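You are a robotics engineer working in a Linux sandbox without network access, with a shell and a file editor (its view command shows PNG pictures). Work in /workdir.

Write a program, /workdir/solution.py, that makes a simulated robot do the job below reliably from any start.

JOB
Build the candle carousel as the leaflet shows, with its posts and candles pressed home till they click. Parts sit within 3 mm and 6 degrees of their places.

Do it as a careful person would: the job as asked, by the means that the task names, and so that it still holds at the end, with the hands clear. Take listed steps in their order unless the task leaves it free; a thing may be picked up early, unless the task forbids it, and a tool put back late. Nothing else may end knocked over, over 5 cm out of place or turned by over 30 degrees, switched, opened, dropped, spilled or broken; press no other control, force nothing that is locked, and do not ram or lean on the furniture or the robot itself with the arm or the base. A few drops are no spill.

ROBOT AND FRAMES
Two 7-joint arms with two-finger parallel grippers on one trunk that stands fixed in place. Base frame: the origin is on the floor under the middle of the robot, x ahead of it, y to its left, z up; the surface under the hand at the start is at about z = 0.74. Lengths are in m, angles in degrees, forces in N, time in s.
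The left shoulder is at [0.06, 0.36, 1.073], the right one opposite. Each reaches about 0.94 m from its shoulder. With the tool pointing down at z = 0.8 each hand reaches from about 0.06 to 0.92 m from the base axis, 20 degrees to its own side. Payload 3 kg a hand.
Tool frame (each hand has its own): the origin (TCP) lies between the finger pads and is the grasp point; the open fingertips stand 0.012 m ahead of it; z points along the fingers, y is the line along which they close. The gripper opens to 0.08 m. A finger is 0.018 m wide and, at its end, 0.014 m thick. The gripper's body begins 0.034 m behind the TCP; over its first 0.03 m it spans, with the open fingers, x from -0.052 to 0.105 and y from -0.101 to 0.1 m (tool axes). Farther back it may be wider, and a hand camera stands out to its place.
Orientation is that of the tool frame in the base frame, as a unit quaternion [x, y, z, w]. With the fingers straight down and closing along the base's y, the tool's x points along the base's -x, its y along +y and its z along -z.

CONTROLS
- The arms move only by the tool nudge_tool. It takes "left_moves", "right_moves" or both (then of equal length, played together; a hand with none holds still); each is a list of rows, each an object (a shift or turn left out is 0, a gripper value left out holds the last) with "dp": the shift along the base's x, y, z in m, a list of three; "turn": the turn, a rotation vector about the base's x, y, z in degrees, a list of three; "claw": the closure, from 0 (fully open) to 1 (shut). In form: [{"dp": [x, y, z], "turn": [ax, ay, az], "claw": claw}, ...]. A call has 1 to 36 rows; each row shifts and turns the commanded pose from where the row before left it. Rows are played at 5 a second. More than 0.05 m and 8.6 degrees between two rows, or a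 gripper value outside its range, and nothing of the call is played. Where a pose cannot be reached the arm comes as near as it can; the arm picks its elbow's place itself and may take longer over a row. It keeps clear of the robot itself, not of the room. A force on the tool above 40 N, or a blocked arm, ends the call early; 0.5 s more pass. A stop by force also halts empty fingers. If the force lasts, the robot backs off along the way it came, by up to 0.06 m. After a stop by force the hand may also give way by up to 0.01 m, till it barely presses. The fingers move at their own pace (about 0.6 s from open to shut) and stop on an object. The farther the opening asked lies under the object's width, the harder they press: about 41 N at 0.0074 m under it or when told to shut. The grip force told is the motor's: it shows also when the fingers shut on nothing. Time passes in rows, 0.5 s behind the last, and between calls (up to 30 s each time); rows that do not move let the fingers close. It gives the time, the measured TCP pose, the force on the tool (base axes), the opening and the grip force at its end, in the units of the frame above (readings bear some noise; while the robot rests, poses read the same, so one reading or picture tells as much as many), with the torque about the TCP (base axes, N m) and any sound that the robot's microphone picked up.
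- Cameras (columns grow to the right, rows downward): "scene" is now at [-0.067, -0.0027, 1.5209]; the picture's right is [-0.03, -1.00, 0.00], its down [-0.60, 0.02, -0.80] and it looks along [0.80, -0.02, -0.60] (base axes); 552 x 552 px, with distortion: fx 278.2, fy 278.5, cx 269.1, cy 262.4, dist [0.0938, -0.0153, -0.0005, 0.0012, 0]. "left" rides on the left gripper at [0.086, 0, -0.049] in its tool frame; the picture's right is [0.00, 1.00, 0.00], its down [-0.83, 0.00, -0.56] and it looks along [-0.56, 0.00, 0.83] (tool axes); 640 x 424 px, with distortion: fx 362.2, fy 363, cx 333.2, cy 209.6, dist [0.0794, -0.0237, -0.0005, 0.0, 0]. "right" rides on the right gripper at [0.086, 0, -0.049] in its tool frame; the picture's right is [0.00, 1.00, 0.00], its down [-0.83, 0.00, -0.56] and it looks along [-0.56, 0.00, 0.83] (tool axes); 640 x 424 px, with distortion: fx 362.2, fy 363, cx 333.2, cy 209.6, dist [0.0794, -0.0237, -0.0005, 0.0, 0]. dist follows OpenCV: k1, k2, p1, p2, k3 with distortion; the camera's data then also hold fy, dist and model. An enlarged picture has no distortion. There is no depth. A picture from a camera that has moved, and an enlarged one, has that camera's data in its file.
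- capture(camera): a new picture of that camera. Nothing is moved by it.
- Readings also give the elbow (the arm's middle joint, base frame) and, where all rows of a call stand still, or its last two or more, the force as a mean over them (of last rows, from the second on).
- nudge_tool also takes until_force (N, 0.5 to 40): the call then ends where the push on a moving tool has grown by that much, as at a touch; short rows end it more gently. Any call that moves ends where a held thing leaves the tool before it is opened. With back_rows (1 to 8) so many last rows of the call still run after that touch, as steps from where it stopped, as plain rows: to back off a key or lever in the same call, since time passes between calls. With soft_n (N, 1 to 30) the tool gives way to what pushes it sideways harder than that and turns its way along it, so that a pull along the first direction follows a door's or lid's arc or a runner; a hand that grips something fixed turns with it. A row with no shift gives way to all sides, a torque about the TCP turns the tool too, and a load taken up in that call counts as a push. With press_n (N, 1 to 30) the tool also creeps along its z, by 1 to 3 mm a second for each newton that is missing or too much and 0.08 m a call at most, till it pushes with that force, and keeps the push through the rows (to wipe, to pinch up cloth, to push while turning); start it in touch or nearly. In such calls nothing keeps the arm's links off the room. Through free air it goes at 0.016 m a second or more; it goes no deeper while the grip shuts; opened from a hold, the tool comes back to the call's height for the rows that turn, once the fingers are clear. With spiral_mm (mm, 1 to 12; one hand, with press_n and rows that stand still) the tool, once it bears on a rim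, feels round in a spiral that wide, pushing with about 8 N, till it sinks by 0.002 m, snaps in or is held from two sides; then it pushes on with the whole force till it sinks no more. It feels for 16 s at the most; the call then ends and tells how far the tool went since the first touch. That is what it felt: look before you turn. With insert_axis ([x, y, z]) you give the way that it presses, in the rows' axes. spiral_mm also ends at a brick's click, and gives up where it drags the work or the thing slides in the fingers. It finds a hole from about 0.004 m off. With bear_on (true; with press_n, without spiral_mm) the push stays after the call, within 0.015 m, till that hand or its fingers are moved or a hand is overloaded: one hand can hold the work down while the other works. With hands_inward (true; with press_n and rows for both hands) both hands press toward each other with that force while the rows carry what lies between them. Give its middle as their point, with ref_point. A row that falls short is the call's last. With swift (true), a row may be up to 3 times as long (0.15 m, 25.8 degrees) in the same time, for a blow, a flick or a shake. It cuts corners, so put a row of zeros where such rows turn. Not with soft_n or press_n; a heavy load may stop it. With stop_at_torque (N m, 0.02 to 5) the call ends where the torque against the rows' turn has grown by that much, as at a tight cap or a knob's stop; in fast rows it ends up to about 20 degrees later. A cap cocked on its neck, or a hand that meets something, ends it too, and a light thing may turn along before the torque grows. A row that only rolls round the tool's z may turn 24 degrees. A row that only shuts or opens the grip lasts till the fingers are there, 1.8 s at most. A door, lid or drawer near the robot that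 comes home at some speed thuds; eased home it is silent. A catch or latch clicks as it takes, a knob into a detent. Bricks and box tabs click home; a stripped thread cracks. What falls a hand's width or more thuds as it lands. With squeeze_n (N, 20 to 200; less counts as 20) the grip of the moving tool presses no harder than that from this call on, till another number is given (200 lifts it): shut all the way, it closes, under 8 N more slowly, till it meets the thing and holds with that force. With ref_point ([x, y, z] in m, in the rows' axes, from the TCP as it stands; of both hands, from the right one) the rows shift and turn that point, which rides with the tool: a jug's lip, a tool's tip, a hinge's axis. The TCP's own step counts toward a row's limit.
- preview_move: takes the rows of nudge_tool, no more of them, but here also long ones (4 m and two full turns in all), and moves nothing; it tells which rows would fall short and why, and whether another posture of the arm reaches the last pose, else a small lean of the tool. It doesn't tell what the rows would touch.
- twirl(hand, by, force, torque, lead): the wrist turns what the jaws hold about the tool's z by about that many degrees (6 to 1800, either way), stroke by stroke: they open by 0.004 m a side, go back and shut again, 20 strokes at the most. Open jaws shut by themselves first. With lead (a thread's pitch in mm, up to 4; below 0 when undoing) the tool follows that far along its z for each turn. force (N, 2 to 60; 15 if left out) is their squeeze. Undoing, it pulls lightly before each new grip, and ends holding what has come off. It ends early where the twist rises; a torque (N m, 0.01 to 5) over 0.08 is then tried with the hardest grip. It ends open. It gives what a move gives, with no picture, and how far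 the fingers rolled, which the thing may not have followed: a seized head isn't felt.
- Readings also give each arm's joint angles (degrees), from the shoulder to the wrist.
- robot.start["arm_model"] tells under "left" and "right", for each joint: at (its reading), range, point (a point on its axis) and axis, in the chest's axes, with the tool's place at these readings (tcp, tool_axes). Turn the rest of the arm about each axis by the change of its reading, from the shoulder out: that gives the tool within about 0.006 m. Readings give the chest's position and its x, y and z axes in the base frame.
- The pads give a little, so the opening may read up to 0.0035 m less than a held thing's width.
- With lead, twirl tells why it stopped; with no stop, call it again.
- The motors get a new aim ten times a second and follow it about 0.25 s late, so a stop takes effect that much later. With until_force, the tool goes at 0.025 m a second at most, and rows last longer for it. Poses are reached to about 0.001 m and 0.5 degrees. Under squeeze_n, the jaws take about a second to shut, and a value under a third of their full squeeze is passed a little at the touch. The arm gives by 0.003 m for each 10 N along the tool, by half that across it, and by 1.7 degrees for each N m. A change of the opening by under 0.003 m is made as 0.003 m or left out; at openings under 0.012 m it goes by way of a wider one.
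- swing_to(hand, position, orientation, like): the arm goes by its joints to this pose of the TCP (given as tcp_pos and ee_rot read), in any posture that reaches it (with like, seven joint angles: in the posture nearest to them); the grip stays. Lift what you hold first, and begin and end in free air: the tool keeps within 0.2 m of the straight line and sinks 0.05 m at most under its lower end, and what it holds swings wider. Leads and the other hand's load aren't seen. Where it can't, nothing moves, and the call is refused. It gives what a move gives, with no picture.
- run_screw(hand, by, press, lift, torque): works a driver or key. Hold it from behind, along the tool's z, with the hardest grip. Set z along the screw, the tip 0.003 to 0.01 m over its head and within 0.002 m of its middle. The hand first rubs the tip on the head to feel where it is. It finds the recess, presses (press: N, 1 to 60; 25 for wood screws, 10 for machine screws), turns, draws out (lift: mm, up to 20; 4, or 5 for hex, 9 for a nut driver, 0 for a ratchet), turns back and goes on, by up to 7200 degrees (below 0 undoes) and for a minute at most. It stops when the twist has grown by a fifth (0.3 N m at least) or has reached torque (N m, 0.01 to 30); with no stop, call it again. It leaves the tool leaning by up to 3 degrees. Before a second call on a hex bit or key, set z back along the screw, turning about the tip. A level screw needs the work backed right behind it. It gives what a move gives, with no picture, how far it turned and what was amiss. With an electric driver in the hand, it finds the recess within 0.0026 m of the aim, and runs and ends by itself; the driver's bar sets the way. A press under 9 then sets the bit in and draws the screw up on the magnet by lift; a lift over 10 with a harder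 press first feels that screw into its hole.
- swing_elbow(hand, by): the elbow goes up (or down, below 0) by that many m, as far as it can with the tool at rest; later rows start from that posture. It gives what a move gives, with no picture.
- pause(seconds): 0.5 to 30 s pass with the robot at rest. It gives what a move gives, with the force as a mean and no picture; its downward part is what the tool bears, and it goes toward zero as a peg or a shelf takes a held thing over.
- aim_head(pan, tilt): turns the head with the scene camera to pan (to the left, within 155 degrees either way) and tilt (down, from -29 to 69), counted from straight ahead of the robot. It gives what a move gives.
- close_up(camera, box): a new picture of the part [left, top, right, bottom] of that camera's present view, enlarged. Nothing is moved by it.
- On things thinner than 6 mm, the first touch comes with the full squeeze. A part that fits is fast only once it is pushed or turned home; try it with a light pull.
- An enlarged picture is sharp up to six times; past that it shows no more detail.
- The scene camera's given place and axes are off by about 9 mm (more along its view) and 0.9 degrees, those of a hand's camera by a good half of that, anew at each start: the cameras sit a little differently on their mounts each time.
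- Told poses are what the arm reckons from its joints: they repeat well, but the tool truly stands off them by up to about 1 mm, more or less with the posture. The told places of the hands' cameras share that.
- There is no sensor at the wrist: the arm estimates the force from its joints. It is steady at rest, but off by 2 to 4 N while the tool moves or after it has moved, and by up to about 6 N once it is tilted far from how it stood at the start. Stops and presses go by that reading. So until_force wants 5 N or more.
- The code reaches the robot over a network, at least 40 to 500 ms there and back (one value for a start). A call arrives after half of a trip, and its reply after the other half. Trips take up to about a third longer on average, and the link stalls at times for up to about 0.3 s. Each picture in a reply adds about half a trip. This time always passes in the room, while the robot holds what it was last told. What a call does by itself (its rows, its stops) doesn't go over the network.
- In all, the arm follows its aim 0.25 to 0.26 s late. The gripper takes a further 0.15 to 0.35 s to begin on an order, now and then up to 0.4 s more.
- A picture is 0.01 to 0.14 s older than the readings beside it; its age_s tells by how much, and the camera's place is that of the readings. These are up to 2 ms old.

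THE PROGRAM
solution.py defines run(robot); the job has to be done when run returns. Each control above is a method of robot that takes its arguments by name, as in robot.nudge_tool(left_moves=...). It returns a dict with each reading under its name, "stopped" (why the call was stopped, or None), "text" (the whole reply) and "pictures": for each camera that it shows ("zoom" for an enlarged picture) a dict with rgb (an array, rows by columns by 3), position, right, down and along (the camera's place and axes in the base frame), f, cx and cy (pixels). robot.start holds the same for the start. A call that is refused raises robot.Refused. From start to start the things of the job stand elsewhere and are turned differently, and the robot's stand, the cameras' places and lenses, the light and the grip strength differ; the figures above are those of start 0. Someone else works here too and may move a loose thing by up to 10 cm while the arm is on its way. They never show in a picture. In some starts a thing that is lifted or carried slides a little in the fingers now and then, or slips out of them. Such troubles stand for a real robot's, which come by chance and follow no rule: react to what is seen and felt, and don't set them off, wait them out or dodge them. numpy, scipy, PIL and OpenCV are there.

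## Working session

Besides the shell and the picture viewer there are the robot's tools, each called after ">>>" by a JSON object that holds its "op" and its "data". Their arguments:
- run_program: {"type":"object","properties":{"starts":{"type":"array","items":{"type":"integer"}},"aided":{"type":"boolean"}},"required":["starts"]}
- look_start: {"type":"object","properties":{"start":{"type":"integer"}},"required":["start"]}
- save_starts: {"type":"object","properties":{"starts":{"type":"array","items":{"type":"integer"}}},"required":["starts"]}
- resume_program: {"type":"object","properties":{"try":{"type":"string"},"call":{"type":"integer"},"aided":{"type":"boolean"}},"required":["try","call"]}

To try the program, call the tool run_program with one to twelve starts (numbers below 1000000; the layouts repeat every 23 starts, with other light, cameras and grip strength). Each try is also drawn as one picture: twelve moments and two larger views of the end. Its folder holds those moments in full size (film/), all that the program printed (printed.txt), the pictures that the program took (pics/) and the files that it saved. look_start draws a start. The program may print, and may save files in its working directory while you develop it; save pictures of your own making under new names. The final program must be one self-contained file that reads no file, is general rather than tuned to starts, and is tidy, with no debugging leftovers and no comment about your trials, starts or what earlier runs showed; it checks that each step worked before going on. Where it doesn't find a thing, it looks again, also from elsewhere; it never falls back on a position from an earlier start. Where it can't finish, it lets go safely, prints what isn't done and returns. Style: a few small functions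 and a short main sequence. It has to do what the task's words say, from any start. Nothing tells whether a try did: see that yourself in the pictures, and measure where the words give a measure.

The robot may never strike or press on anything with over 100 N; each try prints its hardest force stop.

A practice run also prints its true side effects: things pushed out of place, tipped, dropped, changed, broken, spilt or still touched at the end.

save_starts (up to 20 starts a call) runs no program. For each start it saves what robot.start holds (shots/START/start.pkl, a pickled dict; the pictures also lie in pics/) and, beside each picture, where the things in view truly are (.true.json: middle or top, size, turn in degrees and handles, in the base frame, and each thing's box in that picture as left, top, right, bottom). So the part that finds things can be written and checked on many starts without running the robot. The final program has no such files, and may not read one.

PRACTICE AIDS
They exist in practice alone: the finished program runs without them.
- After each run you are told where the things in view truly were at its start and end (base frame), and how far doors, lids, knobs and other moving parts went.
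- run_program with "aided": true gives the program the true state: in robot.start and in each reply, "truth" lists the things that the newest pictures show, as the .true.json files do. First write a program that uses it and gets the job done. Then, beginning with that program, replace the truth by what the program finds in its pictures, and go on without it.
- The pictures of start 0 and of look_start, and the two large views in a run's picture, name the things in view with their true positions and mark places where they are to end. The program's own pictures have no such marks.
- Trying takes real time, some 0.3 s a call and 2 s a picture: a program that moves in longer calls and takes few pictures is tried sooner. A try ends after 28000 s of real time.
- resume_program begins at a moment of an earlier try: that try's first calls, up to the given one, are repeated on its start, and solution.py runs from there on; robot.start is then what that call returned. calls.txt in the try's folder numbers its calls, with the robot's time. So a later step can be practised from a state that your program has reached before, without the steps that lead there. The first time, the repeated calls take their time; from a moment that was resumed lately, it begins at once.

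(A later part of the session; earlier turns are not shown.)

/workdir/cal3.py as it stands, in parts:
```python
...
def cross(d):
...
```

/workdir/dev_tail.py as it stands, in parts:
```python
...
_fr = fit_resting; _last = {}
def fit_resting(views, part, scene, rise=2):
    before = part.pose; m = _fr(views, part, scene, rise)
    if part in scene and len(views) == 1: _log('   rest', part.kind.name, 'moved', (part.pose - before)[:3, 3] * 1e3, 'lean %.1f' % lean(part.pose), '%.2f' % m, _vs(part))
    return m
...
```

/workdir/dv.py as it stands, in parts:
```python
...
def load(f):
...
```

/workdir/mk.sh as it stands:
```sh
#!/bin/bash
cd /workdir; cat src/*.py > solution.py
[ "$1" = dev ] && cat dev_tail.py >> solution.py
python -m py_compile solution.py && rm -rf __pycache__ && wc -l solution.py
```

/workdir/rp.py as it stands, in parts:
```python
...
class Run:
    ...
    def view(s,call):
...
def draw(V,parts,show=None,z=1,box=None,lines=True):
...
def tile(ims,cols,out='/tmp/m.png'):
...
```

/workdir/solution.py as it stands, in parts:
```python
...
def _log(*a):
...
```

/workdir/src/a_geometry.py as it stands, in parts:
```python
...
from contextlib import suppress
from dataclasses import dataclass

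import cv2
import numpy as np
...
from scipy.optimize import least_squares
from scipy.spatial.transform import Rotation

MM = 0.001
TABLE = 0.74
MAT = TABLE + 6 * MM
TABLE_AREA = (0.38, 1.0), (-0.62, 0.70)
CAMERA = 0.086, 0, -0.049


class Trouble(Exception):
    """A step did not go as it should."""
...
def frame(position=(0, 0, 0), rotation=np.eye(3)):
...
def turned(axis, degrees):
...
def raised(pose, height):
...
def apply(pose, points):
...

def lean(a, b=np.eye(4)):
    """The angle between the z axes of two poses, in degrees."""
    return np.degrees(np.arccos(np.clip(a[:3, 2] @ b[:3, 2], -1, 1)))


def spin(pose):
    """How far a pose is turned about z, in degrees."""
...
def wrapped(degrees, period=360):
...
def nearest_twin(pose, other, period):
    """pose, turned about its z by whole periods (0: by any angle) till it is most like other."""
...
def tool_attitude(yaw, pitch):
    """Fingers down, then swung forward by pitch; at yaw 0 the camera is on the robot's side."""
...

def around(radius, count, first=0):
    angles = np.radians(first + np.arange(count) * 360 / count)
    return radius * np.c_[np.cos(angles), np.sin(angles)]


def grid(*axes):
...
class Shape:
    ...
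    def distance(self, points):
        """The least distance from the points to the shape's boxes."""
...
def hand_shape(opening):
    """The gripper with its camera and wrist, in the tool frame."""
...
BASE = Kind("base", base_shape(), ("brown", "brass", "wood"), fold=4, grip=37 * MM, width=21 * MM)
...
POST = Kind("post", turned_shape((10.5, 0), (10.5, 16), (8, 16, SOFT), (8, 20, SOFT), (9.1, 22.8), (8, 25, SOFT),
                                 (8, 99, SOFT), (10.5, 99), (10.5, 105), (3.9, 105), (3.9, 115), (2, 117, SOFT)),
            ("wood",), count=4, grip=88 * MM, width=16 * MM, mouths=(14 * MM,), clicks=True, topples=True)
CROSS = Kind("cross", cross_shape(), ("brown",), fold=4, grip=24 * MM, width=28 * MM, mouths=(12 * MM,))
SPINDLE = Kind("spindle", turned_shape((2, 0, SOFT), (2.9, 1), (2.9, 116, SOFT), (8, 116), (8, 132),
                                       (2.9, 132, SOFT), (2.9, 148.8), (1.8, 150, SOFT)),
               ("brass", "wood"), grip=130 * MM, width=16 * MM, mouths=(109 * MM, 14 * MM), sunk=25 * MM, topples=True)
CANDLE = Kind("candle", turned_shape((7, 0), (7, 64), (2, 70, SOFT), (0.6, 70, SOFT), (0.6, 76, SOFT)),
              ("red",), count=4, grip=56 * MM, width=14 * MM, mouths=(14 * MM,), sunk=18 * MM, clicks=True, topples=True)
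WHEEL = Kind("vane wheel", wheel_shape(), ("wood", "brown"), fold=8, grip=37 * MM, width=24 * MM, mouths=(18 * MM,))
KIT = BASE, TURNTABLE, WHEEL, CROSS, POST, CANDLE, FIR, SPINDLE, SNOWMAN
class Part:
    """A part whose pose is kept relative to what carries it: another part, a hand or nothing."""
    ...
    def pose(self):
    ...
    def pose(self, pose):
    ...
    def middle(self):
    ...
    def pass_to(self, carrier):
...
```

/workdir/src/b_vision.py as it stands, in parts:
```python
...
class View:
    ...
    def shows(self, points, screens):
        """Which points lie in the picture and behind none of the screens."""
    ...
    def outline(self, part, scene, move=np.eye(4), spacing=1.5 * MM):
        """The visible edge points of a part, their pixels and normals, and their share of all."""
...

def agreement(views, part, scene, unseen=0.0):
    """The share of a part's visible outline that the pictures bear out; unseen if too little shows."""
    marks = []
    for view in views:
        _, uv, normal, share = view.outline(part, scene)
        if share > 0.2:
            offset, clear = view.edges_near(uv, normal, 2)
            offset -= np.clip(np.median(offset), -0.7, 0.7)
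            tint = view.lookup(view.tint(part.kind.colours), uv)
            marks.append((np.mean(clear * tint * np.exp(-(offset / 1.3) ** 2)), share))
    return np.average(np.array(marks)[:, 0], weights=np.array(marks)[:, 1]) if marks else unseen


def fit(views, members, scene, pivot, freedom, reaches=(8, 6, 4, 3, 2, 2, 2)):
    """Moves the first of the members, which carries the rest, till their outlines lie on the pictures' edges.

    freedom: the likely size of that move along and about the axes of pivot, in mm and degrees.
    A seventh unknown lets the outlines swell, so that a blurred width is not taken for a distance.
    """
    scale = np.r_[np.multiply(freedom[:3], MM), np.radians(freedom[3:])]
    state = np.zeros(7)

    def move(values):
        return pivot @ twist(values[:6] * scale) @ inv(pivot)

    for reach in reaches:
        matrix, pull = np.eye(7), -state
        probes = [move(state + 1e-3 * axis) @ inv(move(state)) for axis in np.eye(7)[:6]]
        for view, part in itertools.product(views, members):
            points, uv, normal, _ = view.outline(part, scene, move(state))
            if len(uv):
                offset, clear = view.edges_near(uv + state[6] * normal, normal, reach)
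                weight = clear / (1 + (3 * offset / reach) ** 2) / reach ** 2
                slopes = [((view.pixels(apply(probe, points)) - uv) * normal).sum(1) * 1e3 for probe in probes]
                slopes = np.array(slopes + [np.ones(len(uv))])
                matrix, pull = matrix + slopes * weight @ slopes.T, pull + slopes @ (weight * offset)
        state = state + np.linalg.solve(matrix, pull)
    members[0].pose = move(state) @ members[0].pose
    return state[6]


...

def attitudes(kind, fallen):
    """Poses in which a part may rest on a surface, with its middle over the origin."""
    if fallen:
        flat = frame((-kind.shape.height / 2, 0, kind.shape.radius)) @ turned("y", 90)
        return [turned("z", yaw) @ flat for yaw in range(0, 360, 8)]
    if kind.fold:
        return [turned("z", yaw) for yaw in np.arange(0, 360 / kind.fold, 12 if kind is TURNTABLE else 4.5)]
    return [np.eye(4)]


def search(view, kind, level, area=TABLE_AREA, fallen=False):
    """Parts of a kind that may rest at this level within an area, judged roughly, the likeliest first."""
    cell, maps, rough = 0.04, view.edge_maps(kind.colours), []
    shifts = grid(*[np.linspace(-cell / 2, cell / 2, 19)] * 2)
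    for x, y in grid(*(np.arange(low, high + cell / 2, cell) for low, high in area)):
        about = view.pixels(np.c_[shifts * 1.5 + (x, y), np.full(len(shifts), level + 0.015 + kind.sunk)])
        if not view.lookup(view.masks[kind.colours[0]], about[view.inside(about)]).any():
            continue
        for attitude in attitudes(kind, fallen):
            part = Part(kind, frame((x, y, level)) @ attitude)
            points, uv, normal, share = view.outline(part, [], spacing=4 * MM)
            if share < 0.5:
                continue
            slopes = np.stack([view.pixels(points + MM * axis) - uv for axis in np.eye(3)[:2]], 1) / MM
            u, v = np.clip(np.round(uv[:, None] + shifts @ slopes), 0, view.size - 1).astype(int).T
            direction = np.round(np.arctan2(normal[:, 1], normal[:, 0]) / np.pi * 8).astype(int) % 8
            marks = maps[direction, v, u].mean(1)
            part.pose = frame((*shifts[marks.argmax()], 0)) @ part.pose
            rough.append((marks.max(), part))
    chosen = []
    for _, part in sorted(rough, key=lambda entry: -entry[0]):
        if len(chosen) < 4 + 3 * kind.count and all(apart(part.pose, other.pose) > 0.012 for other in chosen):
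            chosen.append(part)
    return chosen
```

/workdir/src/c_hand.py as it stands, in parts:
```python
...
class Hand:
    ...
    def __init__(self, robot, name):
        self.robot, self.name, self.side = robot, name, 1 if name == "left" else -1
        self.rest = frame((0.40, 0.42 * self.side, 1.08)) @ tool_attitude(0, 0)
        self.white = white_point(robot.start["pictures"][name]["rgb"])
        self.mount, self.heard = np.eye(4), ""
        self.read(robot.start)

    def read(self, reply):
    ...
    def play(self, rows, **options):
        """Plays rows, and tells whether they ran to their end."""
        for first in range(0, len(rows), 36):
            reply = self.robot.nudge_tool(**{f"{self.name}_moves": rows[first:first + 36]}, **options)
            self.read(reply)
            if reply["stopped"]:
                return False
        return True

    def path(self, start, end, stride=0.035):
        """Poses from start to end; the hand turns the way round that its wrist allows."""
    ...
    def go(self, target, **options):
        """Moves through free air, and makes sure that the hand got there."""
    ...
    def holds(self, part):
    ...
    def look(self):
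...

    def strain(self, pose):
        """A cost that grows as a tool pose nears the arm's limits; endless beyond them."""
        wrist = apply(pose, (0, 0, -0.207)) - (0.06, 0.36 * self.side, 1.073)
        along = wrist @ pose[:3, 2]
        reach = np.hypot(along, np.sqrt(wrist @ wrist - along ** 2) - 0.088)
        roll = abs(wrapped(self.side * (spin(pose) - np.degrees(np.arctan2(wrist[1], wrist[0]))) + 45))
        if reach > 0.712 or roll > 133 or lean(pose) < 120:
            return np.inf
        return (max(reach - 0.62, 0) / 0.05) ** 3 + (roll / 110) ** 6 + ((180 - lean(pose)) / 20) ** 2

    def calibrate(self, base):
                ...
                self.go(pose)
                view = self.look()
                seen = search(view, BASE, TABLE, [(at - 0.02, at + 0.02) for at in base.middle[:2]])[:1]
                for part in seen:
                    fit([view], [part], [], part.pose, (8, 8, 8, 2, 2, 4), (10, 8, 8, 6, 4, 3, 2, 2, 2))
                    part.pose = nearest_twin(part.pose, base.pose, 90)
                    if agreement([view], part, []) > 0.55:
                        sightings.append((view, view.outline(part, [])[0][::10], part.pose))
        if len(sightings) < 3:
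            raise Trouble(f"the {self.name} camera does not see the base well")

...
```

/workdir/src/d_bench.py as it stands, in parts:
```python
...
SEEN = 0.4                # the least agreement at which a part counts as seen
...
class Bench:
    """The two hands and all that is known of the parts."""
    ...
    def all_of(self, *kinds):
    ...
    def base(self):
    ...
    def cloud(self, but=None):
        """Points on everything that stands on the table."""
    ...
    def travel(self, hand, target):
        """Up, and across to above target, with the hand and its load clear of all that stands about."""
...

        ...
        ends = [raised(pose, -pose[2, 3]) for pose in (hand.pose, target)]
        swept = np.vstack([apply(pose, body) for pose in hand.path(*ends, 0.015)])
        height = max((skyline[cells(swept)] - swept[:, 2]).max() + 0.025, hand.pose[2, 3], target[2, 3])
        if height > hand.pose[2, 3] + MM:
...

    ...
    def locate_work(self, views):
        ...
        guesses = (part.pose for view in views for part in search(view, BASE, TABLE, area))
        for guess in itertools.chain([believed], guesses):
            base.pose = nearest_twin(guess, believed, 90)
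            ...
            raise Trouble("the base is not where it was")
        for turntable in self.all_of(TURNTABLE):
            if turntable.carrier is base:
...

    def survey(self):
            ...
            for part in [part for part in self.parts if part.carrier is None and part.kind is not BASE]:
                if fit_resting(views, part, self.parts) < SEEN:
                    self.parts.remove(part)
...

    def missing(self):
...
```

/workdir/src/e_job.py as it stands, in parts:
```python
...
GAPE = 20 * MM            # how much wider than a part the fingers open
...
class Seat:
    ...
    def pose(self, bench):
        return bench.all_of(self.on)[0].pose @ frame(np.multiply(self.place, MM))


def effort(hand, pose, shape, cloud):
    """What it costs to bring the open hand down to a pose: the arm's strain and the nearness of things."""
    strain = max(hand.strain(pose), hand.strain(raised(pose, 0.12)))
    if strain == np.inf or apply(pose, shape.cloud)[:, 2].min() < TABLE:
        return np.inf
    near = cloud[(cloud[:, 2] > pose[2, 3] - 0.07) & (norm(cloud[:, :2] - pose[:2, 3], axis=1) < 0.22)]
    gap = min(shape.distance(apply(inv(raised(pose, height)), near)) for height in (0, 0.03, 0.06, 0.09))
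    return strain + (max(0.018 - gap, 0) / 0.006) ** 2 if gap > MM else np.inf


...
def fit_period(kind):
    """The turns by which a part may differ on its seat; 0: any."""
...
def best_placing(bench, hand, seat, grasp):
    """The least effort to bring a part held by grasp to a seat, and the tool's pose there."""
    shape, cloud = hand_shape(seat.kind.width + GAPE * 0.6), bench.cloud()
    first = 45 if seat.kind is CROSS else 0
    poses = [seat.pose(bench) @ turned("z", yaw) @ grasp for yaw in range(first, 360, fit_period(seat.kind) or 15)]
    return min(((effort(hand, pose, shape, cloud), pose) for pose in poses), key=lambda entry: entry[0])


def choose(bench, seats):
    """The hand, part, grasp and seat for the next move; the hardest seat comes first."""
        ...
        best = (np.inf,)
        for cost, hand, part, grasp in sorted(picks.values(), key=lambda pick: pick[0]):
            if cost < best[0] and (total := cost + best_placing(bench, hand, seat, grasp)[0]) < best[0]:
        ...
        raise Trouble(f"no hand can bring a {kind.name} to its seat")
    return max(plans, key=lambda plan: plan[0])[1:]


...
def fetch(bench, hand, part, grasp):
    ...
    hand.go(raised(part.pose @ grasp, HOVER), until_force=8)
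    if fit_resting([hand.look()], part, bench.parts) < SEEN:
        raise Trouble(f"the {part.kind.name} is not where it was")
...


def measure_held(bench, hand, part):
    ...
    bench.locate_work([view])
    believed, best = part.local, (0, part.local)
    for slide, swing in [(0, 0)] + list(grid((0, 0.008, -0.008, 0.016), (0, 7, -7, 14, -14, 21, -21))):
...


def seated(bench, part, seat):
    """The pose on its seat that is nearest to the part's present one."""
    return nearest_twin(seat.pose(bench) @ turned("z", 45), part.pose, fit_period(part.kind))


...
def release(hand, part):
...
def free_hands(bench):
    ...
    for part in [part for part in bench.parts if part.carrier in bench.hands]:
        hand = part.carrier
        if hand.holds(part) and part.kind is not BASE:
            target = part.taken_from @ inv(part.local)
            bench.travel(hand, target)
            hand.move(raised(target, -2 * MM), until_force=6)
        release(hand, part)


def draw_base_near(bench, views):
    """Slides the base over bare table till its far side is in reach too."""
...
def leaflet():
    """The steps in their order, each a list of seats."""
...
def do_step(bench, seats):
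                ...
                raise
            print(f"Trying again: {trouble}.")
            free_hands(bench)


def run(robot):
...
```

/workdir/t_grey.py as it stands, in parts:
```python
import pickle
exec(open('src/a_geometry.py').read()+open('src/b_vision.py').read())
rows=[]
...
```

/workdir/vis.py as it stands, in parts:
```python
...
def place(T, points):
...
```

```bash
cd /workdir; cut -c1-250 runs/011_start0/log.txt | grep -v -E '^ *[0-9]+ +[0-9.]+      ' | grep -n -B6 -A2 TROUBLE | head -120; cat runs/011_start8/log.txt
```

```text
37- 133  241.0    work [613.4  24.2 739.7] lean 0.3 spin -2 0.84 vs truth [ 0.5 -0.8  0.2] tt [ 0.1 -0.3 24.3] lean 0.1 spin 105 0.86
38- 133  241.0    rest fir moved [ 0.  -0.5 -0. ] lean 0.4 0.76 vs truth [ 1.  -0.   0.3]
39- 133  241.0 DONE fir
40- 133  241.0 CHOOSE 1s left fir [752.3 207.2 748.5] lean 0.0 spin 0 | tool [752.3 207.2 776.5] lean 160.0 spin -15 | seat [-15.5  26.8   6. ]
41- 139  252.4    rest fir moved [ 1.3  0.5 -1.7] lean 0.2 0.70 vs truth [-1.4  0.9  1.2]
42- 141  256.0    -> stopped in row 2 (left hand): the arm was blocked (forearm on something outside); the commanded pose is now th [] [0.7613, 0.2075, 0.7936] [0.2, -0.9, -1.1] 0.0415
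43: 141  256.0 TROUBLE in fetch the left hand was stopped on its way
44- 161  277.8    work [611.6  24.6 741.2] lean 0.1 spin -2 0.71 vs truth [-1.4 -0.4  1.7] tt [-0.  -0.5 24.2] lean 0.1 spin 105 0.72
45- 161  277.8 survey 4 views 3s
46- 161  277.8 base at [611.6  24.6 741.2] lean 0.1 spin -2
47- 161  277.8 CHOOSE 1s left fir [752.2 207.  747.9] lean 0.1 spin 0 | tool [752.2 207.1 775.9] lean 160.0 spin -15 | seat [-15.5  26.8   6. ]
48- 168  299.0    rest fir moved [ 1.7  0.6 -1.4] lean 0.3 0.73 vs truth [-1.1  0.7  1. ]
49- 170  302.6    -> stopped in row 2 (left hand): the arm was blocked (forearm on something outside); the commanded pose is now th [] [0.7577, 0.2039, 0.7908] [-0.4, -0.7, -1.6] 0.0415
50: 170  302.6 TROUBLE in fetch the left hand was stopped on its way
51- 189  323.6    work [611.5  24.6 741.4] lean 0.1 spin -2 0.69 vs truth [-1.5 -0.4  1.9] tt [-0.1 -0.5 24.1] lean 0.2 spin 105 0.69
52- 189  323.6 survey 4 views 2s
53- 189  323.6 base at [611.5  24.6 741.4] lean 0.1 spin -2
54- 189  323.6 CHOOSE 1s left fir [752.7 207.2 748. ] lean 0.2 spin 0 | tool [752.7 207.3 776. ] lean 159.9 spin -15 | seat [-15.5  26.8   6. ]
55- 196  345.8    rest fir moved [ 1.7  0.8 -1.4] lean 0.3 0.69 vs truth [-1.6  1.1  1.1]
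56- 198  349.5    -> stopped in row 2 (left hand): the arm was blocked (forearm on something outside); the commanded pose is now th [] [0.7592, 0.2055, 0.7898] [-0.9, -0.8, -0.7] 0.0415
57: 198  349.5 TROUBLE in fetch the left hand was stopped on its way
58- 217  370.4    work [611.5  24.8 741.4] lean 0.0 spin -2 0.70 vs truth [-1.5 -0.2  1.9] tt [-0.1 -0.4 24. ] lean 0.2 spin 105 0.72
59- 217  370.4 survey 4 views 3s
60- 217  370.4 base at [611.5  24.8 741.4] lean 0.0 spin -2
61- 217  370.4 CHOOSE 1s left fir [754.4 207.2 748.2] lean 0.2 spin 0 | tool [754.4 207.3 776.2] lean 159.9 spin -15 | seat [-15.5  26.8   6. ]
62- 224  391.3    rest fir moved [ 1.8  0.6 -1.7] lean 0.3 0.74 vs truth [-0.9  0.9  1. ]
63- 226  394.9    -> stopped in row 2 (left hand): the arm was blocked (forearm on something outside); the commanded pose is now th [] [0.7569, 0.2073, 0.7842] [0.1, -0.9, -0.3] 0.0415
64: 226  394.9 TROUBLE in fetch the left hand was stopped on its way
65- 245  415.9    work [611.6  24.7 741.1] lean 0.1 spin -2 0.75 vs truth [-1.4 -0.3  1.6] tt [ 0.1 -0.4 24. ] lean 0.2 spin 105 0.75
66- 245  415.9 survey 4 views 2s
67- 245  415.9 base at [611.6  24.7 741.1] lean 0.1 spin -2
68- 245  415.9 CHOOSE 1s left fir [754.4 206.7 748. ] lean 0.3 spin 0 | tool [754.3 206.8 776. ] lean 159.8 spin -15 | seat [-15.5  26.8   6. ]
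69- 252  436.5    rest fir moved [ 1.8  0.8 -1.3] lean 0.4 0.73 vs truth [-0.9  0.6  1.2]
70- 254  440.4    -> stopped in row 2 (left hand): the arm was blocked (forearm on something outside); the commanded pose is now th [] [0.7613, 0.206, 0.7847] [-0.9, -0.4, 0.0] 0.0415
71: 254  440.4 TROUBLE in fetch the left hand was stopped on its way
72- 273  461.1    work [611.7  24.7 741. ] lean 0.1 spin -2 0.75 vs truth [-1.4 -0.3  1.5] tt [ 0.1 -0.5 23.9] lean 0.2 spin 105 0.78
73- 273  461.1 survey 4 views 2s
74- 273  461.1 base at [611.7  24.7 741. ] lean 0.1 spin -2
75- 273  461.1 CHOOSE 1s left fir [755.6 206.8 747.8] lean 0.4 spin 0 | tool [755.5 207.  775.8] lean 159.7 spin -15 | seat [-15.5  26.8   6. ]
76- 280  481.9    rest fir moved [ 1.9  0.5 -1.3] lean 0.5 0.74 vs truth [-0.7  0.4  1. ]
77- 282  485.8    -> stopped in row 2 (left hand): the arm was blocked (forearm on something outside); the commanded pose is now th [] [0.7574, 0.2075, 0.7807] [-1.3, -0.4, -0.8] 0.0415
78: 282  485.8 TROUBLE in fetch the left hand was stopped on its way
79- 301  506.7    work [611.8  24.8 741.2] lean 0.2 spin -2 0.75 vs truth [-1.3 -0.3  1.7] tt [ 0.1 -0.4 24. ] lean 0.2 spin 105 0.74
80- 301  506.7 survey 4 views 2s
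--
146- 416  682.8   pressed True [ 3.3 -1.8 -1.2]
147- 420  685.8    work [612.5  24.6 739.1] lean 0.1 spin -2 0.90 vs truth [ 0.5 -0.3 -0.4]
148- 420  685.8    rest post moved [0.  0.  0.3] lean 0.2 0.71 vs truth [ 0.5  0.5 -0.9]
149- 420  685.8 DONE post
150- 420  685.8 CHOOSE 0s left post [814.3 259.8 747.2] lean 0.1 spin -0 | tool [814.3 259.6 835.2] lean 170.1 spin -45 | seat [46.7 46.7 20. ]
151- 426  694.1    rest post moved [ 2.1 -0.1 -0.2] lean 0.2 0.17 vs truth [-1.8 -0.5  1.6]
152: 426  694.1 TROUBLE in fetch the post is not where it was
153- 445  715.0    work [610.9  24.9 741.2] lean 0.0 spin -2 0.76 vs truth [-1.1 -0.1  1.7]
154- 445  715.0 survey 4 views 2s
155- 445  715.0 base at [610.9  24.9 741.2] lean 0.0 spin -2
156- 445  715.0 CHOOSE 0s left post [814.4 259.8 747.4] lean 0.2 spin -0 | tool [814.2 259.5 835.4] lean 170.0 spin -45 | seat [46.7 46.7 20. ]
157- 452  734.7    rest post moved [ 2.6  0.7 -0.2] lean 0.6 0.24 vs truth [-1.5  0.1  1.7]
158: 452  734.7 TROUBLE in fetch the post is not where it was
159- 471  756.0    work [610.9  24.9 741.1] lean 0.0 spin -2 0.73 vs truth [-1.1 -0.1  1.6]
160- 471  756.0 survey 4 views 2s
161- 471  756.0 base at [610.9  24.9 741.1] lean 0.0 spin -2
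162- 471  756.0 CHOOSE 0s left post [814.3 259.9 747.1] lean 0.6 spin -0 | tool [813.6 259.2 835.1] lean 170.0 spin -45 | seat [46.7 46.7 20. ]
163- 478  774.4    rest post moved [ 1.6  0.1 -0.3] lean 0.7 0.17 vs truth [-2.6 -0.5  1.3]
164: 478  774.4 TROUBLE in fetch the post is not where it was
165- 497  795.3    work [611.   25.1 741.2] lean 0.0 spin -2 0.76 vs truth [-1.   0.1  1.7]
166- 497  795.3 survey 4 views 2s
167- 497  795.3 base at [611.   25.1 741.2] lean 0.0 spin -2
168- 497  795.3 CHOOSE 0s left post [814.1 259.9 747.4] lean 0.8 spin 0 | tool [813.3 259.1 835.4] lean 170.0 spin -45 | seat [-46.7  46.7  20. ]
169- 504  815.1    rest post moved [1.2 0.5 0. ] lean 0.9 0.18 vs truth [-3.4 -0.3  1.9]
170: 504  815.1 TROUBLE in fetch the post is not where it was
171- 523  836.1    work [610.8  25.1 741.3] lean 0.0 spin -2 0.73 vs truth [-1.2  0.1  1.8]
172- 523  836.1 survey 4 views 2s
173- 523  836.1 base at [610.8  25.1 741.3] lean 0.0 spin -2
174- 523  836.1 CHOOSE 0s left post [814.  260.3 747.9] lean 1.0 spin 0 | tool [813.1 259.1 835.9] lean 170.0 spin -45 | seat [-46.7  46.7  20. ]
175- 530  854.2    rest post moved [1.  0.6 0.2] lean 1.4 0.15 vs truth [-3.8 -0.2  2.6]
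176: 530  854.2 TROUBLE in fetch the post is not where it was
177- 549  875.1    work [611.   25.  741.1] lean 0.0 spin -2 0.73 vs truth [-1.  -0.   1.6]
178- 549  875.1 survey 4 views 2s
179- 549  875.1 base at [611.   25.  741.1] lean 0.0 spin -2
180- 549  875.1 CHOOSE 0s left post [814.6 260.6 747.7] lean 1.5 spin 1 | tool [813.3 258.8 835.7] lean 170.1 spin -44 | seat [-46.7  46.7  20. ]
181- 556  893.0    rest post moved [ 1.4  0.1 -0.5] lean 1.6 0.17 vs truth [-3.1 -0.5  1.7]
182: 556  893.0 TROUBLE in fetch the post is not where it was
183- 575  913.8    work [611.1  24.9 741.1] lean 0.0 spin -2 0.74 vs truth [-0.9 -0.2  1.6]
184- 575  913.8 survey 4 views 2s
185- 575  913.8 base at [611.1  24.9 741.1] lean 0.0 spin -2
186- 575  913.8 CHOOSE 0s left post [814.4 259.9 747.8] lean 1.6 spin -0 | tool [812.8 258.  835.8] lean 170.0 spin -45 | seat [46.7 46.7 20. ]
187- 582  931.6    rest post moved [0.  0.3 0.4] lean 2.0 0.14 vs truth [-4.8 -1.4  2.6]
188: 582  931.6 TROUBLE in fetch the post is not where it was
189- 601  952.3    work [611.2  24.9 741.3] lean 0.0 spin -2 0.73 vs truth [-0.8 -0.1  1.8]
190- 601  952.3 survey 4 views 2s
191- 601  952.3 base at [611.2  24.9 741.3] lean 0.0 spin -2
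192- 601  952.3 CHOOSE 0s left post [814.5 260.  748.1] lean 2.0 spin 0 | tool [812.5 257.6 836. ] lean 170.0 spin -45 | seat [46.7 46.7 20. ]
193- 608  972.0    rest post moved [0.2 0.5 0.3] lean 2.1 0.15 vs truth [-4.6 -1.2  2.8]
194: 608  972.0 TROUBLE in fetch the post is not where it was
195- 612  978.7 END cpu 186
  24   50.6 calibrated left [ 0.8 -1.2  4.9] [-1.3  3.3 -0.5] [782.8  58.1 740. ] lean 0.0 spin -0 vs truth [0.8 0.1 0.5]
  33   65.2 TROUBLE in calibrate the right camera does not see the base well
  37   72.8 END cpu 19
```

```bash
cd /workdir; python -c "
import numpy as np;print(np.load('p5.npy')[:18]*1e3)"; head -3 runs/011_start0/log.txt; python - <<'E'
from rp import *
R=Run('011_start0');print(list(R.views)[:20])
ims=[]
for c in (426,):
    V,parts=R.view(c);ims.append(draw(V,parts))
    p=min([p for p in parts if p.kind is POST],key=lambda p:abs(p.pose[1,3]-.26))
    print(fit([V],[p],parts,frame(p.middle),(4,4,2,.5,.5,8)));ims.append(draw(V,parts))
for c in list(R.views)[12:16]:
    V,_=R.view(c);_,parts=R.view(list(R.views)[16]);ims.append(draw(V,parts))
tile(ims,2)
E
```

```text
[  4.28501965   0.64197354  -5.32445821  -2.42665074   6.93816507
   0.24166575   1.2647169   -1.10640243   4.32886974  13.71003306
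 -11.57172432   1.56897518   0.07504557   0.98430252   0.11077174
   0.19252924   0.26076852  -0.75588582]
  30   57.5 calibrated left [ 4.8 -0.2 -4.7] [-2.8  3.4 -1.4] [657.2  23.5 740.1] lean 0.1 spin -2 vs truth [ 0.3 -0.5  0.6]
  48   84.1 calibrated right [-0.2 -2.1  5.2] [ 7.  -2.6 -2.1] [656.6  24.1 739.5] lean 0.0 spin -2 vs truth [-0.4  0.1 -0. ]
  68  107.9    work [655.4  24.5 741.4] lean 0.1 spin -2 0.72 vs truth [-1.6  0.4  1.9]
[6, 12, 18, 21, 24, 27, 30, 36, 39, 42, 45, 48, 54, 58, 64, 68, 75, 83, 89, 96]
-0.43768421418299813
```

View /tmp/m.png

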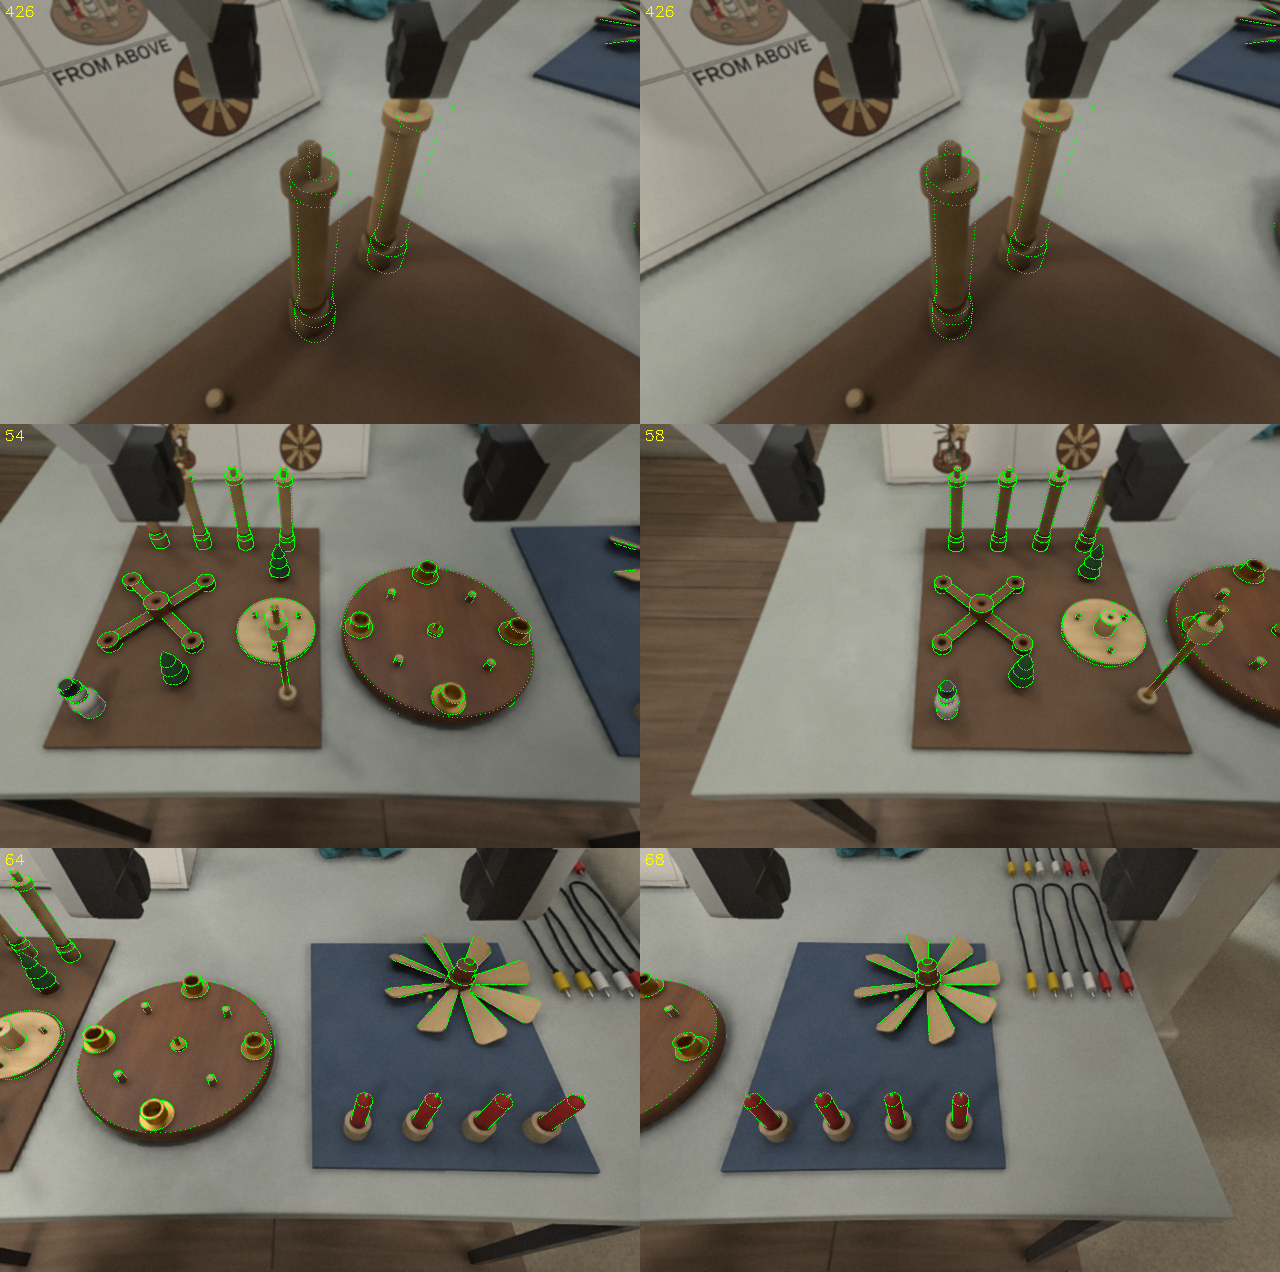

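```bash
cd /workdir; python - <<'E'
v=open('src/b_vision.py').read()
v=v.replace("    return state[6]\n","")
a=v.index('def fit_resting');b=v.index('def attitudes')
v=v[:a]+'''def best_fit(views, members, scene, starts, pivot, freedom):
    """Fits from one start after another till the pictures agree well; keeps the best and tells its agreement."""
    part, best = members[0], (-1, None)
    for part.pose in starts:
        fit(views, members, scene, pivot(), freedom)
        best = max(best, (agreement(views, part, scene), part.pose), key=first)
        if best[0] > 0.68:
            break
    mark, part.pose = best
    return mark


def fit_resting(views, part, scene, rise=2, doubt=0):
    """Measures a part that rests within doubt of where it is believed to; tells how well the pictures agree."""
    pose, tilt = part.pose, 3
    if not (part.kind in (SPINDLE, WHEEL) or lean(pose) > 4):
        pose, tilt = frame(pose[:3, 3]) @ turned("z", spin(pose)), 0.3
    shifts = sorted(grid(*[np.arange(-doubt, doubt + MM, 4 * MM)] * 2, [0]), key=norm)
    return best_fit(views, [part], scene, [frame(shift) @ pose for shift in shifts],
                    lambda: frame(part.middle), (4, 4, rise, tilt, tilt, 8))


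'''+v[b:]
v=v.replace("def agreement(views, part, scene, unseen=0.0):","def agreement(views, part, scene):").replace("pictures bear out; unseen if too little shows.","pictures bear out; 0 if too little shows.").replace("if marks else unseen","if marks else 0.0")
v=v.replace("reaches=(8, 6, 4, 3, 2, 2, 2)","reaches=(10, 8, 6, 4, 3, 2, 2, 2)")
v=v.replace("sorted(rough, key=lambda entry: -entry[0])","sorted(rough, key=first, reverse=True)")
open('src/b_vision.py','w').write(v)

g=open('src/a_geometry.py').read()
g=g.replace("from dataclasses import dataclass\n","from dataclasses import dataclass\nfrom operator import itemgetter\n").replace("CAMERA = 0.086, 0, -0.049\n","CAMERA = 0.086, 0, -0.049\nfirst = itemgetter(0)\n")
g=g.replace("def around(radius, count, first=0):\n    angles = np.radians(first +","def around(radius, count, start=0):\n    angles = np.radians(start +")
g=g.replace("from scipy.spatial.transform","from scipy.spatial.distance import cdist\nfrom scipy.spatial.transform")
g=g.replace('''def lean(a''','''def unit(vector):
    return vector / norm(vector)


def lean(a''')
open('src/a_geometry.py','w').write(g)

h=open('src/c_hand.py').read()
h=h.replace('''        self.mount, self.heard = np.eye(4), ""
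''','''        self.shoulder = np.array([0.06, 0.36 * self.side, 1.073])
        self.mount, self.heard, self.mishaps = np.eye(4), "", []
''')
h=h.replace('''        for first in range(0, len(rows), 36):
            reply = self.robot.nudge_tool(**{f"{self.name}_moves": rows[first:first + 36]}, **options)''','''        for begin in range(0, len(rows), 36):
            reply = self.robot.nudge_tool(**{f"{self.name}_moves": rows[begin:begin + 36]}, **options)''')
a=h.index('    def strain');b=h.index('        if len(sightings) < 3')
h=h[:a]+'''    def forearm(self, pose):
        """The middles of balls that enclose the wrist and the forearm near it; the wrist's own comes first."""
        flange = apply(pose, (0, 0, -0.207))
        across = unit(np.cross(pose[:3, 2], self.shoulder - flange))
        wrist = flange + 0.088 * np.cross(across, pose[:3, 2])
        return wrist + grid((0, 0.06, 0.12), (0, -0.06, 0.06)) @ [unit(self.shoulder - wrist), across]

    def strain(self, pose):
        """A cost that grows as a tool pose nears the arm's limits or an earlier mishap; endless out of reach."""
        arm = self.forearm(pose)[0] - self.shoulder
        roll = abs(wrapped(self.side * (spin(pose) - np.degrees(np.arctan2(arm[1], arm[0]))) + 45))
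        if norm(arm) > 0.712 or roll > 133 or lean(pose) < 120:
            return np.inf
        repeats = sum(norm((pose - bad)[:2, 3]) < 0.03 and norm((pose - bad)[:3, :3]) < 0.6 for bad in self.mishaps)
        return ((max(norm(arm) - 0.62, 0) / 0.05) ** 3 + (roll / 110) ** 6 + ((180 - lean(pose)) / 20) ** 2
                + 3 * repeats)

    def calibrate(self, base):
        """Learns how the camera really sits on the hand, from pictures of the base from several sides."""
        sightings, homeward = [], unit((self.shoulder - base.middle) * (1, 1, 0))
        for yaw, pitch in (65, 5), (25, 25), (-5, -12), (-45, 20), (-75, -10), (-105, 5):
            facing = frame(base.middle) @ tool_attitude(yaw * self.side, pitch) @ frame((-0.04, 0, -0.23))
            poses = [frame(homeward * back) @ facing for back in np.arange(0, 0.17, 0.02)]
            for pose in [pose for pose in poses if self.strain(pose) < 6][:1]:
                self.go(pose)
                view = self.look()
                for seen in search(view, BASE, TABLE, [(at - 0.02, at + 0.02) for at in base.middle[:2]])[:1]:
                    seen.pose = nearest_twin(seen.pose, base.pose, 90)
                    fit([view], [seen], [], seen.pose, (8, 8, 8, 2, 2, 4))
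                    if agreement([view], seen, []) > 0.6:
                        sightings.append((view, view.outline(seen, [])[0][::10], seen.pose))
'''+h[b:]
open('src/c_hand.py','w').write(h)

d=open('src/d_bench.py').read()
d=d.replace("key=lambda entry: entry[0]","key=first").replace("key=lambda entry: -entry[0]","key=first, reverse=True")
d=d.replace('''        swept = np.vstack([apply(pose, body) for pose in hand.path(*ends, 0.015)])
''','''        swept = np.vstack([points for pose in hand.path(*(raised(end, 1) for end in ends), 0.015)
                           for points in (apply(pose, body), hand.forearm(pose) - (0, 0, FOREARM))]) - (0, 0, 1)
''')
a=d.index('        for guess in itertools.chain');b=d.index('        for turntable in')
d=d[:a]+'''        starts = (nearest_twin(guess, believed, 90) for guess in itertools.chain([believed], guesses))
        if best_fit(views, rigid, self.parts, starts, lambda: base.pose, (4, 4, 1, 0.2, 0.2, 4)) < 0.5:
            base.pose = believed
            raise Trouble("the base is not where it was")
'''+d[b:]
d=d.replace("if fit_resting(views, part, self.parts) < SEEN:","if fit_resting(views, part, self.parts, doubt=4 * MM) < SEEN:")
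open('src/d_bench.py','w').write(d)

j=open('src/e_job.py').read()
j=j.replace("key=lambda entry: entry[0]","key=first").replace("key=lambda pick: pick[0]","key=first").replace("key=lambda plan: plan[0]","key=first")
j=j.replace('''    first = 45 if seat.kind is CROSS else 0
    poses = [seat.pose(bench) @ turned("z", yaw) @ grasp for yaw in range(first, 360, fit_period(seat.kind) or 15)]''','''    poses = [seat.pose(bench) @ turned("z", yaw) @ grasp for yaw in range(0, 360, fit_period(seat.kind) or 15)]''')
j=j.replace('''        return bench.all_of(self.on)[0].pose @ frame(np.multiply(self.place, MM))''','''        return bench.all_of(self.on)[0].pose @ frame(np.multiply(self.place, MM)) @ turned("z", 45)''')
j=j.replace('nearest_twin(seat.pose(bench) @ turned("z", 45), part.pose','nearest_twin(seat.pose(bench), part.pose')
j=j.replace('''    if strain == np.inf or apply(pose, shape.cloud)[:, 2].min() < TABLE:
        return np.inf
''','''    if strain == np.inf or apply(pose, shape.cloud)[:, 2].min() < TABLE:
        return np.inf
    balls = hand.forearm(pose)
    tall = cloud[cloud[:, 2] > balls[:, 2].min() - 0.1]
    gap = min(cdist(balls, tall).min(initial=1), balls[:, 2].min() - MAT) - FOREARM
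''')
j=j.replace('''    gap = min(shape.distance(apply(inv(raised(pose, height)), near)) for height in (0, 0.03, 0.06, 0.09))''','''    gap = min(gap, *(shape.distance(apply(inv(raised(pose, height)), near)) for height in (0, 0.03, 0.06, 0.09)))''')
j=j.replace("fit_resting([hand.look()], part, bench.parts) < SEEN","fit_resting([hand.look()], part, bench.parts, doubt=8 * MM) < SEEN")
a=j.index('    believed, best = part.local');b=j.index('def seated')
j=j[:a]+'''    believed = part.local
    starts = [hand.pose @ turned("y", swing) @ believed @ frame((0, 0, -slide))
              for slide, swing in grid((0, 0.008, -0.008, 0.016), (0, 7, -7, 14, -14, 21, -21))]
    if best_fit([view], [part], bench.parts, starts, lambda: hand.pose, (2, 0.6, 2, 1, 3, 3)) < SEEN:
        part.local = believed
        raise Trouble(f"the {part.kind.name} is not seen in the fingers")


'''+j[b:]
j=j.replace('''        hand = part.carrier
        if hand.holds(part) and part.kind is not BASE:
            target = part.taken_from @ inv(part.local)
            bench.travel(hand, target)
            hand.move(raised(target, -2 * MM), until_force=6)
        release(hand, part)
''','''        hand = part.carrier
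        if part.kind is not BASE and hand.holds(part):
            target = part.taken_from @ inv(part.local)
            bench.travel(hand, target)
            hand.move(raised(target, -2 * MM), until_force=6)
        elif part.kind is not BASE:
            bench.parts.remove(part)
        release(hand, part)
''')
j=j.replace('''            print(f"Trying again: {trouble}.")
''','''            print(f"Trying again: {trouble}.")
            for hand in bench.hands:
                hand.mishaps.append(hand.pose)
''')
open('src/e_job.py','w').write(j)
g=open('src/a_geometry.py').read()
g=g.replace("CAMERA = 0.086, 0, -0.049\n","CAMERA = 0.086, 0, -0.049     # its place in the tool frame\nFOREARM = 0.07                # its radius\n")
open('src/a_geometry.py','w').write(g)
t=open('dev_tail.py').read()
t=t.replace("def fit_resting(views, part, scene, rise=2):\n    before = part.pose; m = _fr(views, part, scene, rise)","def fit_resting(views, part, scene, **k):\n    before = part.pose; m = _fr(views, part, scene, **k)")
open('dev_tail.py','w').write(t)
E
cat > t_plan.py <<'E'
from rp import *
import json,types
def fake(s):
    st=pickle.load(open(f'shots/{s}/start.pkl','rb'));T=json.load(open(f'shots/{s}/pics/000_scene.true.json'))['things']
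    b=Bench(types.SimpleNamespace(start=st))
    for k in KIT:
        for t in T:
            if k.name in t['name']: b.parts.append(Part(k,frame((*t['centre'][:2],t['foot_top_z'][0]))@turned('z',t['yaw']+(45 if k is CROSS else 0))))
    return b
for s in map(int,sys.argv[1:]):
    b=fake(s)
    if b.missing(): print(s,'missing',[k.name for k in b.missing()])
    x=max(.6,min(p.pose[0,3] for p in b.all_of(CANDLE))+.005);b.base.pose=frame((x-b.base.pose[0,3],0,0))@b.base.pose;out=[]
    for seats in leaflet():
        while free:=[q for q in seats if not q.filled]:
            try: h,p,g,q=choose(b,free)
            except Trouble as e: out.append('!!'+str(e));break
            tool=p.pose@g;c1=effort(h,tool,hand_shape(p.kind.width+GAPE),b.cloud(but=p));p.carrier=h;c2,pose=best_placing(b,h,q,g);p.carrier=None
            p.pose=pose@inv(g);p.pass_to(b.all_of(q.on)[0]);q.filled=True
            out.append('%s:%s%.0f %.0f+%.0f'%(p.kind.name[:3],h.name[0],180-lean(tool),c1,c2))
    print(s,' | '.join(out))
E
python t_plan.py 0 1 2 3 4 5 6 7 8 9 10 11
```

```text
0 tur:l0 0+0 | fir:l0 0+0 | fir:l10 3+0 | sno:l0 0+1 | pos:l10 0+0 | pos:l10 0+0 | pos:l10 0+0 | pos:l10 1+0 | cro:l0 0+0 | spi:l0 0+2 | can:l10 0+3 | can:l20 1+1 | can:r10 0+2 | can:r10 0+1 | van:r0 0+0
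1 tur:l0 0+0 | fir:l10 6+1 | fir:l30 4+4 | sno:l0 0+1 | pos:l20 2+1 | pos:l20 2+1 | pos:l20 2+1 | pos:l20 2+1 | cro:l0 0+0 | spi:l0 0+2 | can:l10 0+4 | can:l20 2+1 | can:r10 0+2 | can:r10 0+1 | van:r0 0+0
2 tur:l0 0+0 | fir:l0 0+0 | fir:l20 6+2 | sno:l0 0+1 | pos:l10 0+0 | pos:l10 0+0 | pos:l10 1+0 | pos:l10 1+0 | cro:l0 0+0 | spi:l0 0+2 | can:r10 0+3 | can:l20 2+1 | can:r10 0+2 | can:r10 0+1 | van:r0 0+0
3 tur:l0 0+0 | fir:l0 0+0 | fir:l10 4+1 | sno:l10 2+1 | pos:l0 0+0 | pos:l0 0+0 | pos:l0 0+0 | pos:l0 0+0 | cro:l0 0+0 | spi:l0 0+2 | can:r10 0+3 | can:l10 1+1 | can:r10 0+2 | can:r10 0+1 | van:r0 0+0
4 tur:l0 0+0 | fir:l0 0+0 | fir:l0 0+0 | sno:l0 0+1 | pos:l0 0+0 | pos:l0 0+0 | pos:l0 0+0 | pos:l0 0+0 | cro:l0 0+0 | spi:l0 0+2 | can:l10 0+3 | can:l10 0+1 | can:l10 0+1 | can:r10 0+1 | van:r10 0+0
5 tur:l0 0+0 | fir:l0 0+0 | fir:l20 6+2 | sno:l0 0+1 | pos:l0 0+0 | pos:l0 0+0 | pos:l0 0+0 | pos:l0 0+0 | cro:l0 0+0 | spi:l0 0+2 | can:l10 0+3 | can:l10 0+2 | can:l10 0+1 | can:r10 0+1 | van:r0 0+0
6 tur:l0 0+0 | fir:l0 0+0 | fir:l0 3+0 | sno:l0 0+1 | pos:l20 2+1 | pos:l20 2+1 | pos:l20 2+1 | pos:l20 3+1 | cro:l0 0+0 | spi:l0 0+2 | can:l10 0+3 | can:l20 2+1 | can:r10 0+2 | can:r10 0+1 | van:r0 0+0
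7 tur:l0 0+0 | fir:l0 0+0 | fir:l0 0+0 | sno:l0 0+1 | pos:l0 0+0 | pos:l0 0+0 | pos:l0 0+0 | pos:l10 0+0 | cro:l0 0+0 | spi:l0 0+2 | can:l10 0+2 | can:r10 0+1 | can:l10 0+1 | can:r10 0+1 | van:r0 0+0
8 tur:l0 0+0 | fir:l10 2+1 | fir:l10 5+0 | sno:l0 0+1 | pos:l20 2+1 | pos:l20 2+1 | pos:l20 2+1 | pos:l20 2+1 | cro:l0 0+0 | spi:l0 0+2 | can:l10 0+3 | can:l10 1+1 | can:r10 0+2 | can:r10 0+1 | van:r10 1+0
9 tur:l0 1+0 | fir:l0 0+0 | fir:l10 0+2 | sno:l0 0+1 | pos:l10 1+0 | pos:l10 1+0 | pos:l10 1+0 | pos:l10 0+0 | cro:l0 0+0 | spi:l0 0+2 | can:l10 0+3 | can:l10 0+1 | can:l10 0+1 | can:r10 0+1 | van:r10 0+0
10 tur:l0 0+0 | fir:l0 0+0 | fir:l0 0+0 | sno:l0 0+1 | pos:l0 0+0 | pos:l0 0+0 | pos:l0 0+0 | pos:l0 0+0 | cro:l0 0+0 | spi:l0 0+2 | can:l10 0+3 | can:l10 0+1 | can:l10 0+1 | can:r10 0+1 | van:r0 0+0
11 tur:l0 0+0 | fir:l0 0+0 | fir:l10 8+0 | sno:l0 0+1 | pos:l20 2+1 | pos:l20 2+1 | pos:l20 2+1 | pos:l20 2+1 | cro:l0 0+0 | spi:l0 0+2 | can:l10 0+3 | can:l20 1+1 | can:r10 0+2 | can:r10 0+1 | van:r0 0+0
```

```bash
cd /workdir; cat > dev_seat.py <<'E'
_ins=insert
def insert(bench, hand, part, seat, feel):
    global OVER
    OVER = 0.030 if part.kind is WHEEL else 0.010 if part.kind is SPINDLE else 0.004
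    if part.kind is WHEEL and not feel: part.kind.mouths=(0.02,)
    r=_ins(bench, hand, part, seat, feel)
    if part.kind in (SPINDLE,WHEEL):
        z=(inv(bench.base.pose)@part.pose)[2,3]*1e3; _log('SEAT',z,r)
        if abs(z-seat.place[2])<(7 if part.kind is SPINDLE else 30): seat.place=(0,0,z); return True
    return r
E
./mk.sh dev; cat dev_seat.py >> solution.py
```

```text
1109 solution.py
```

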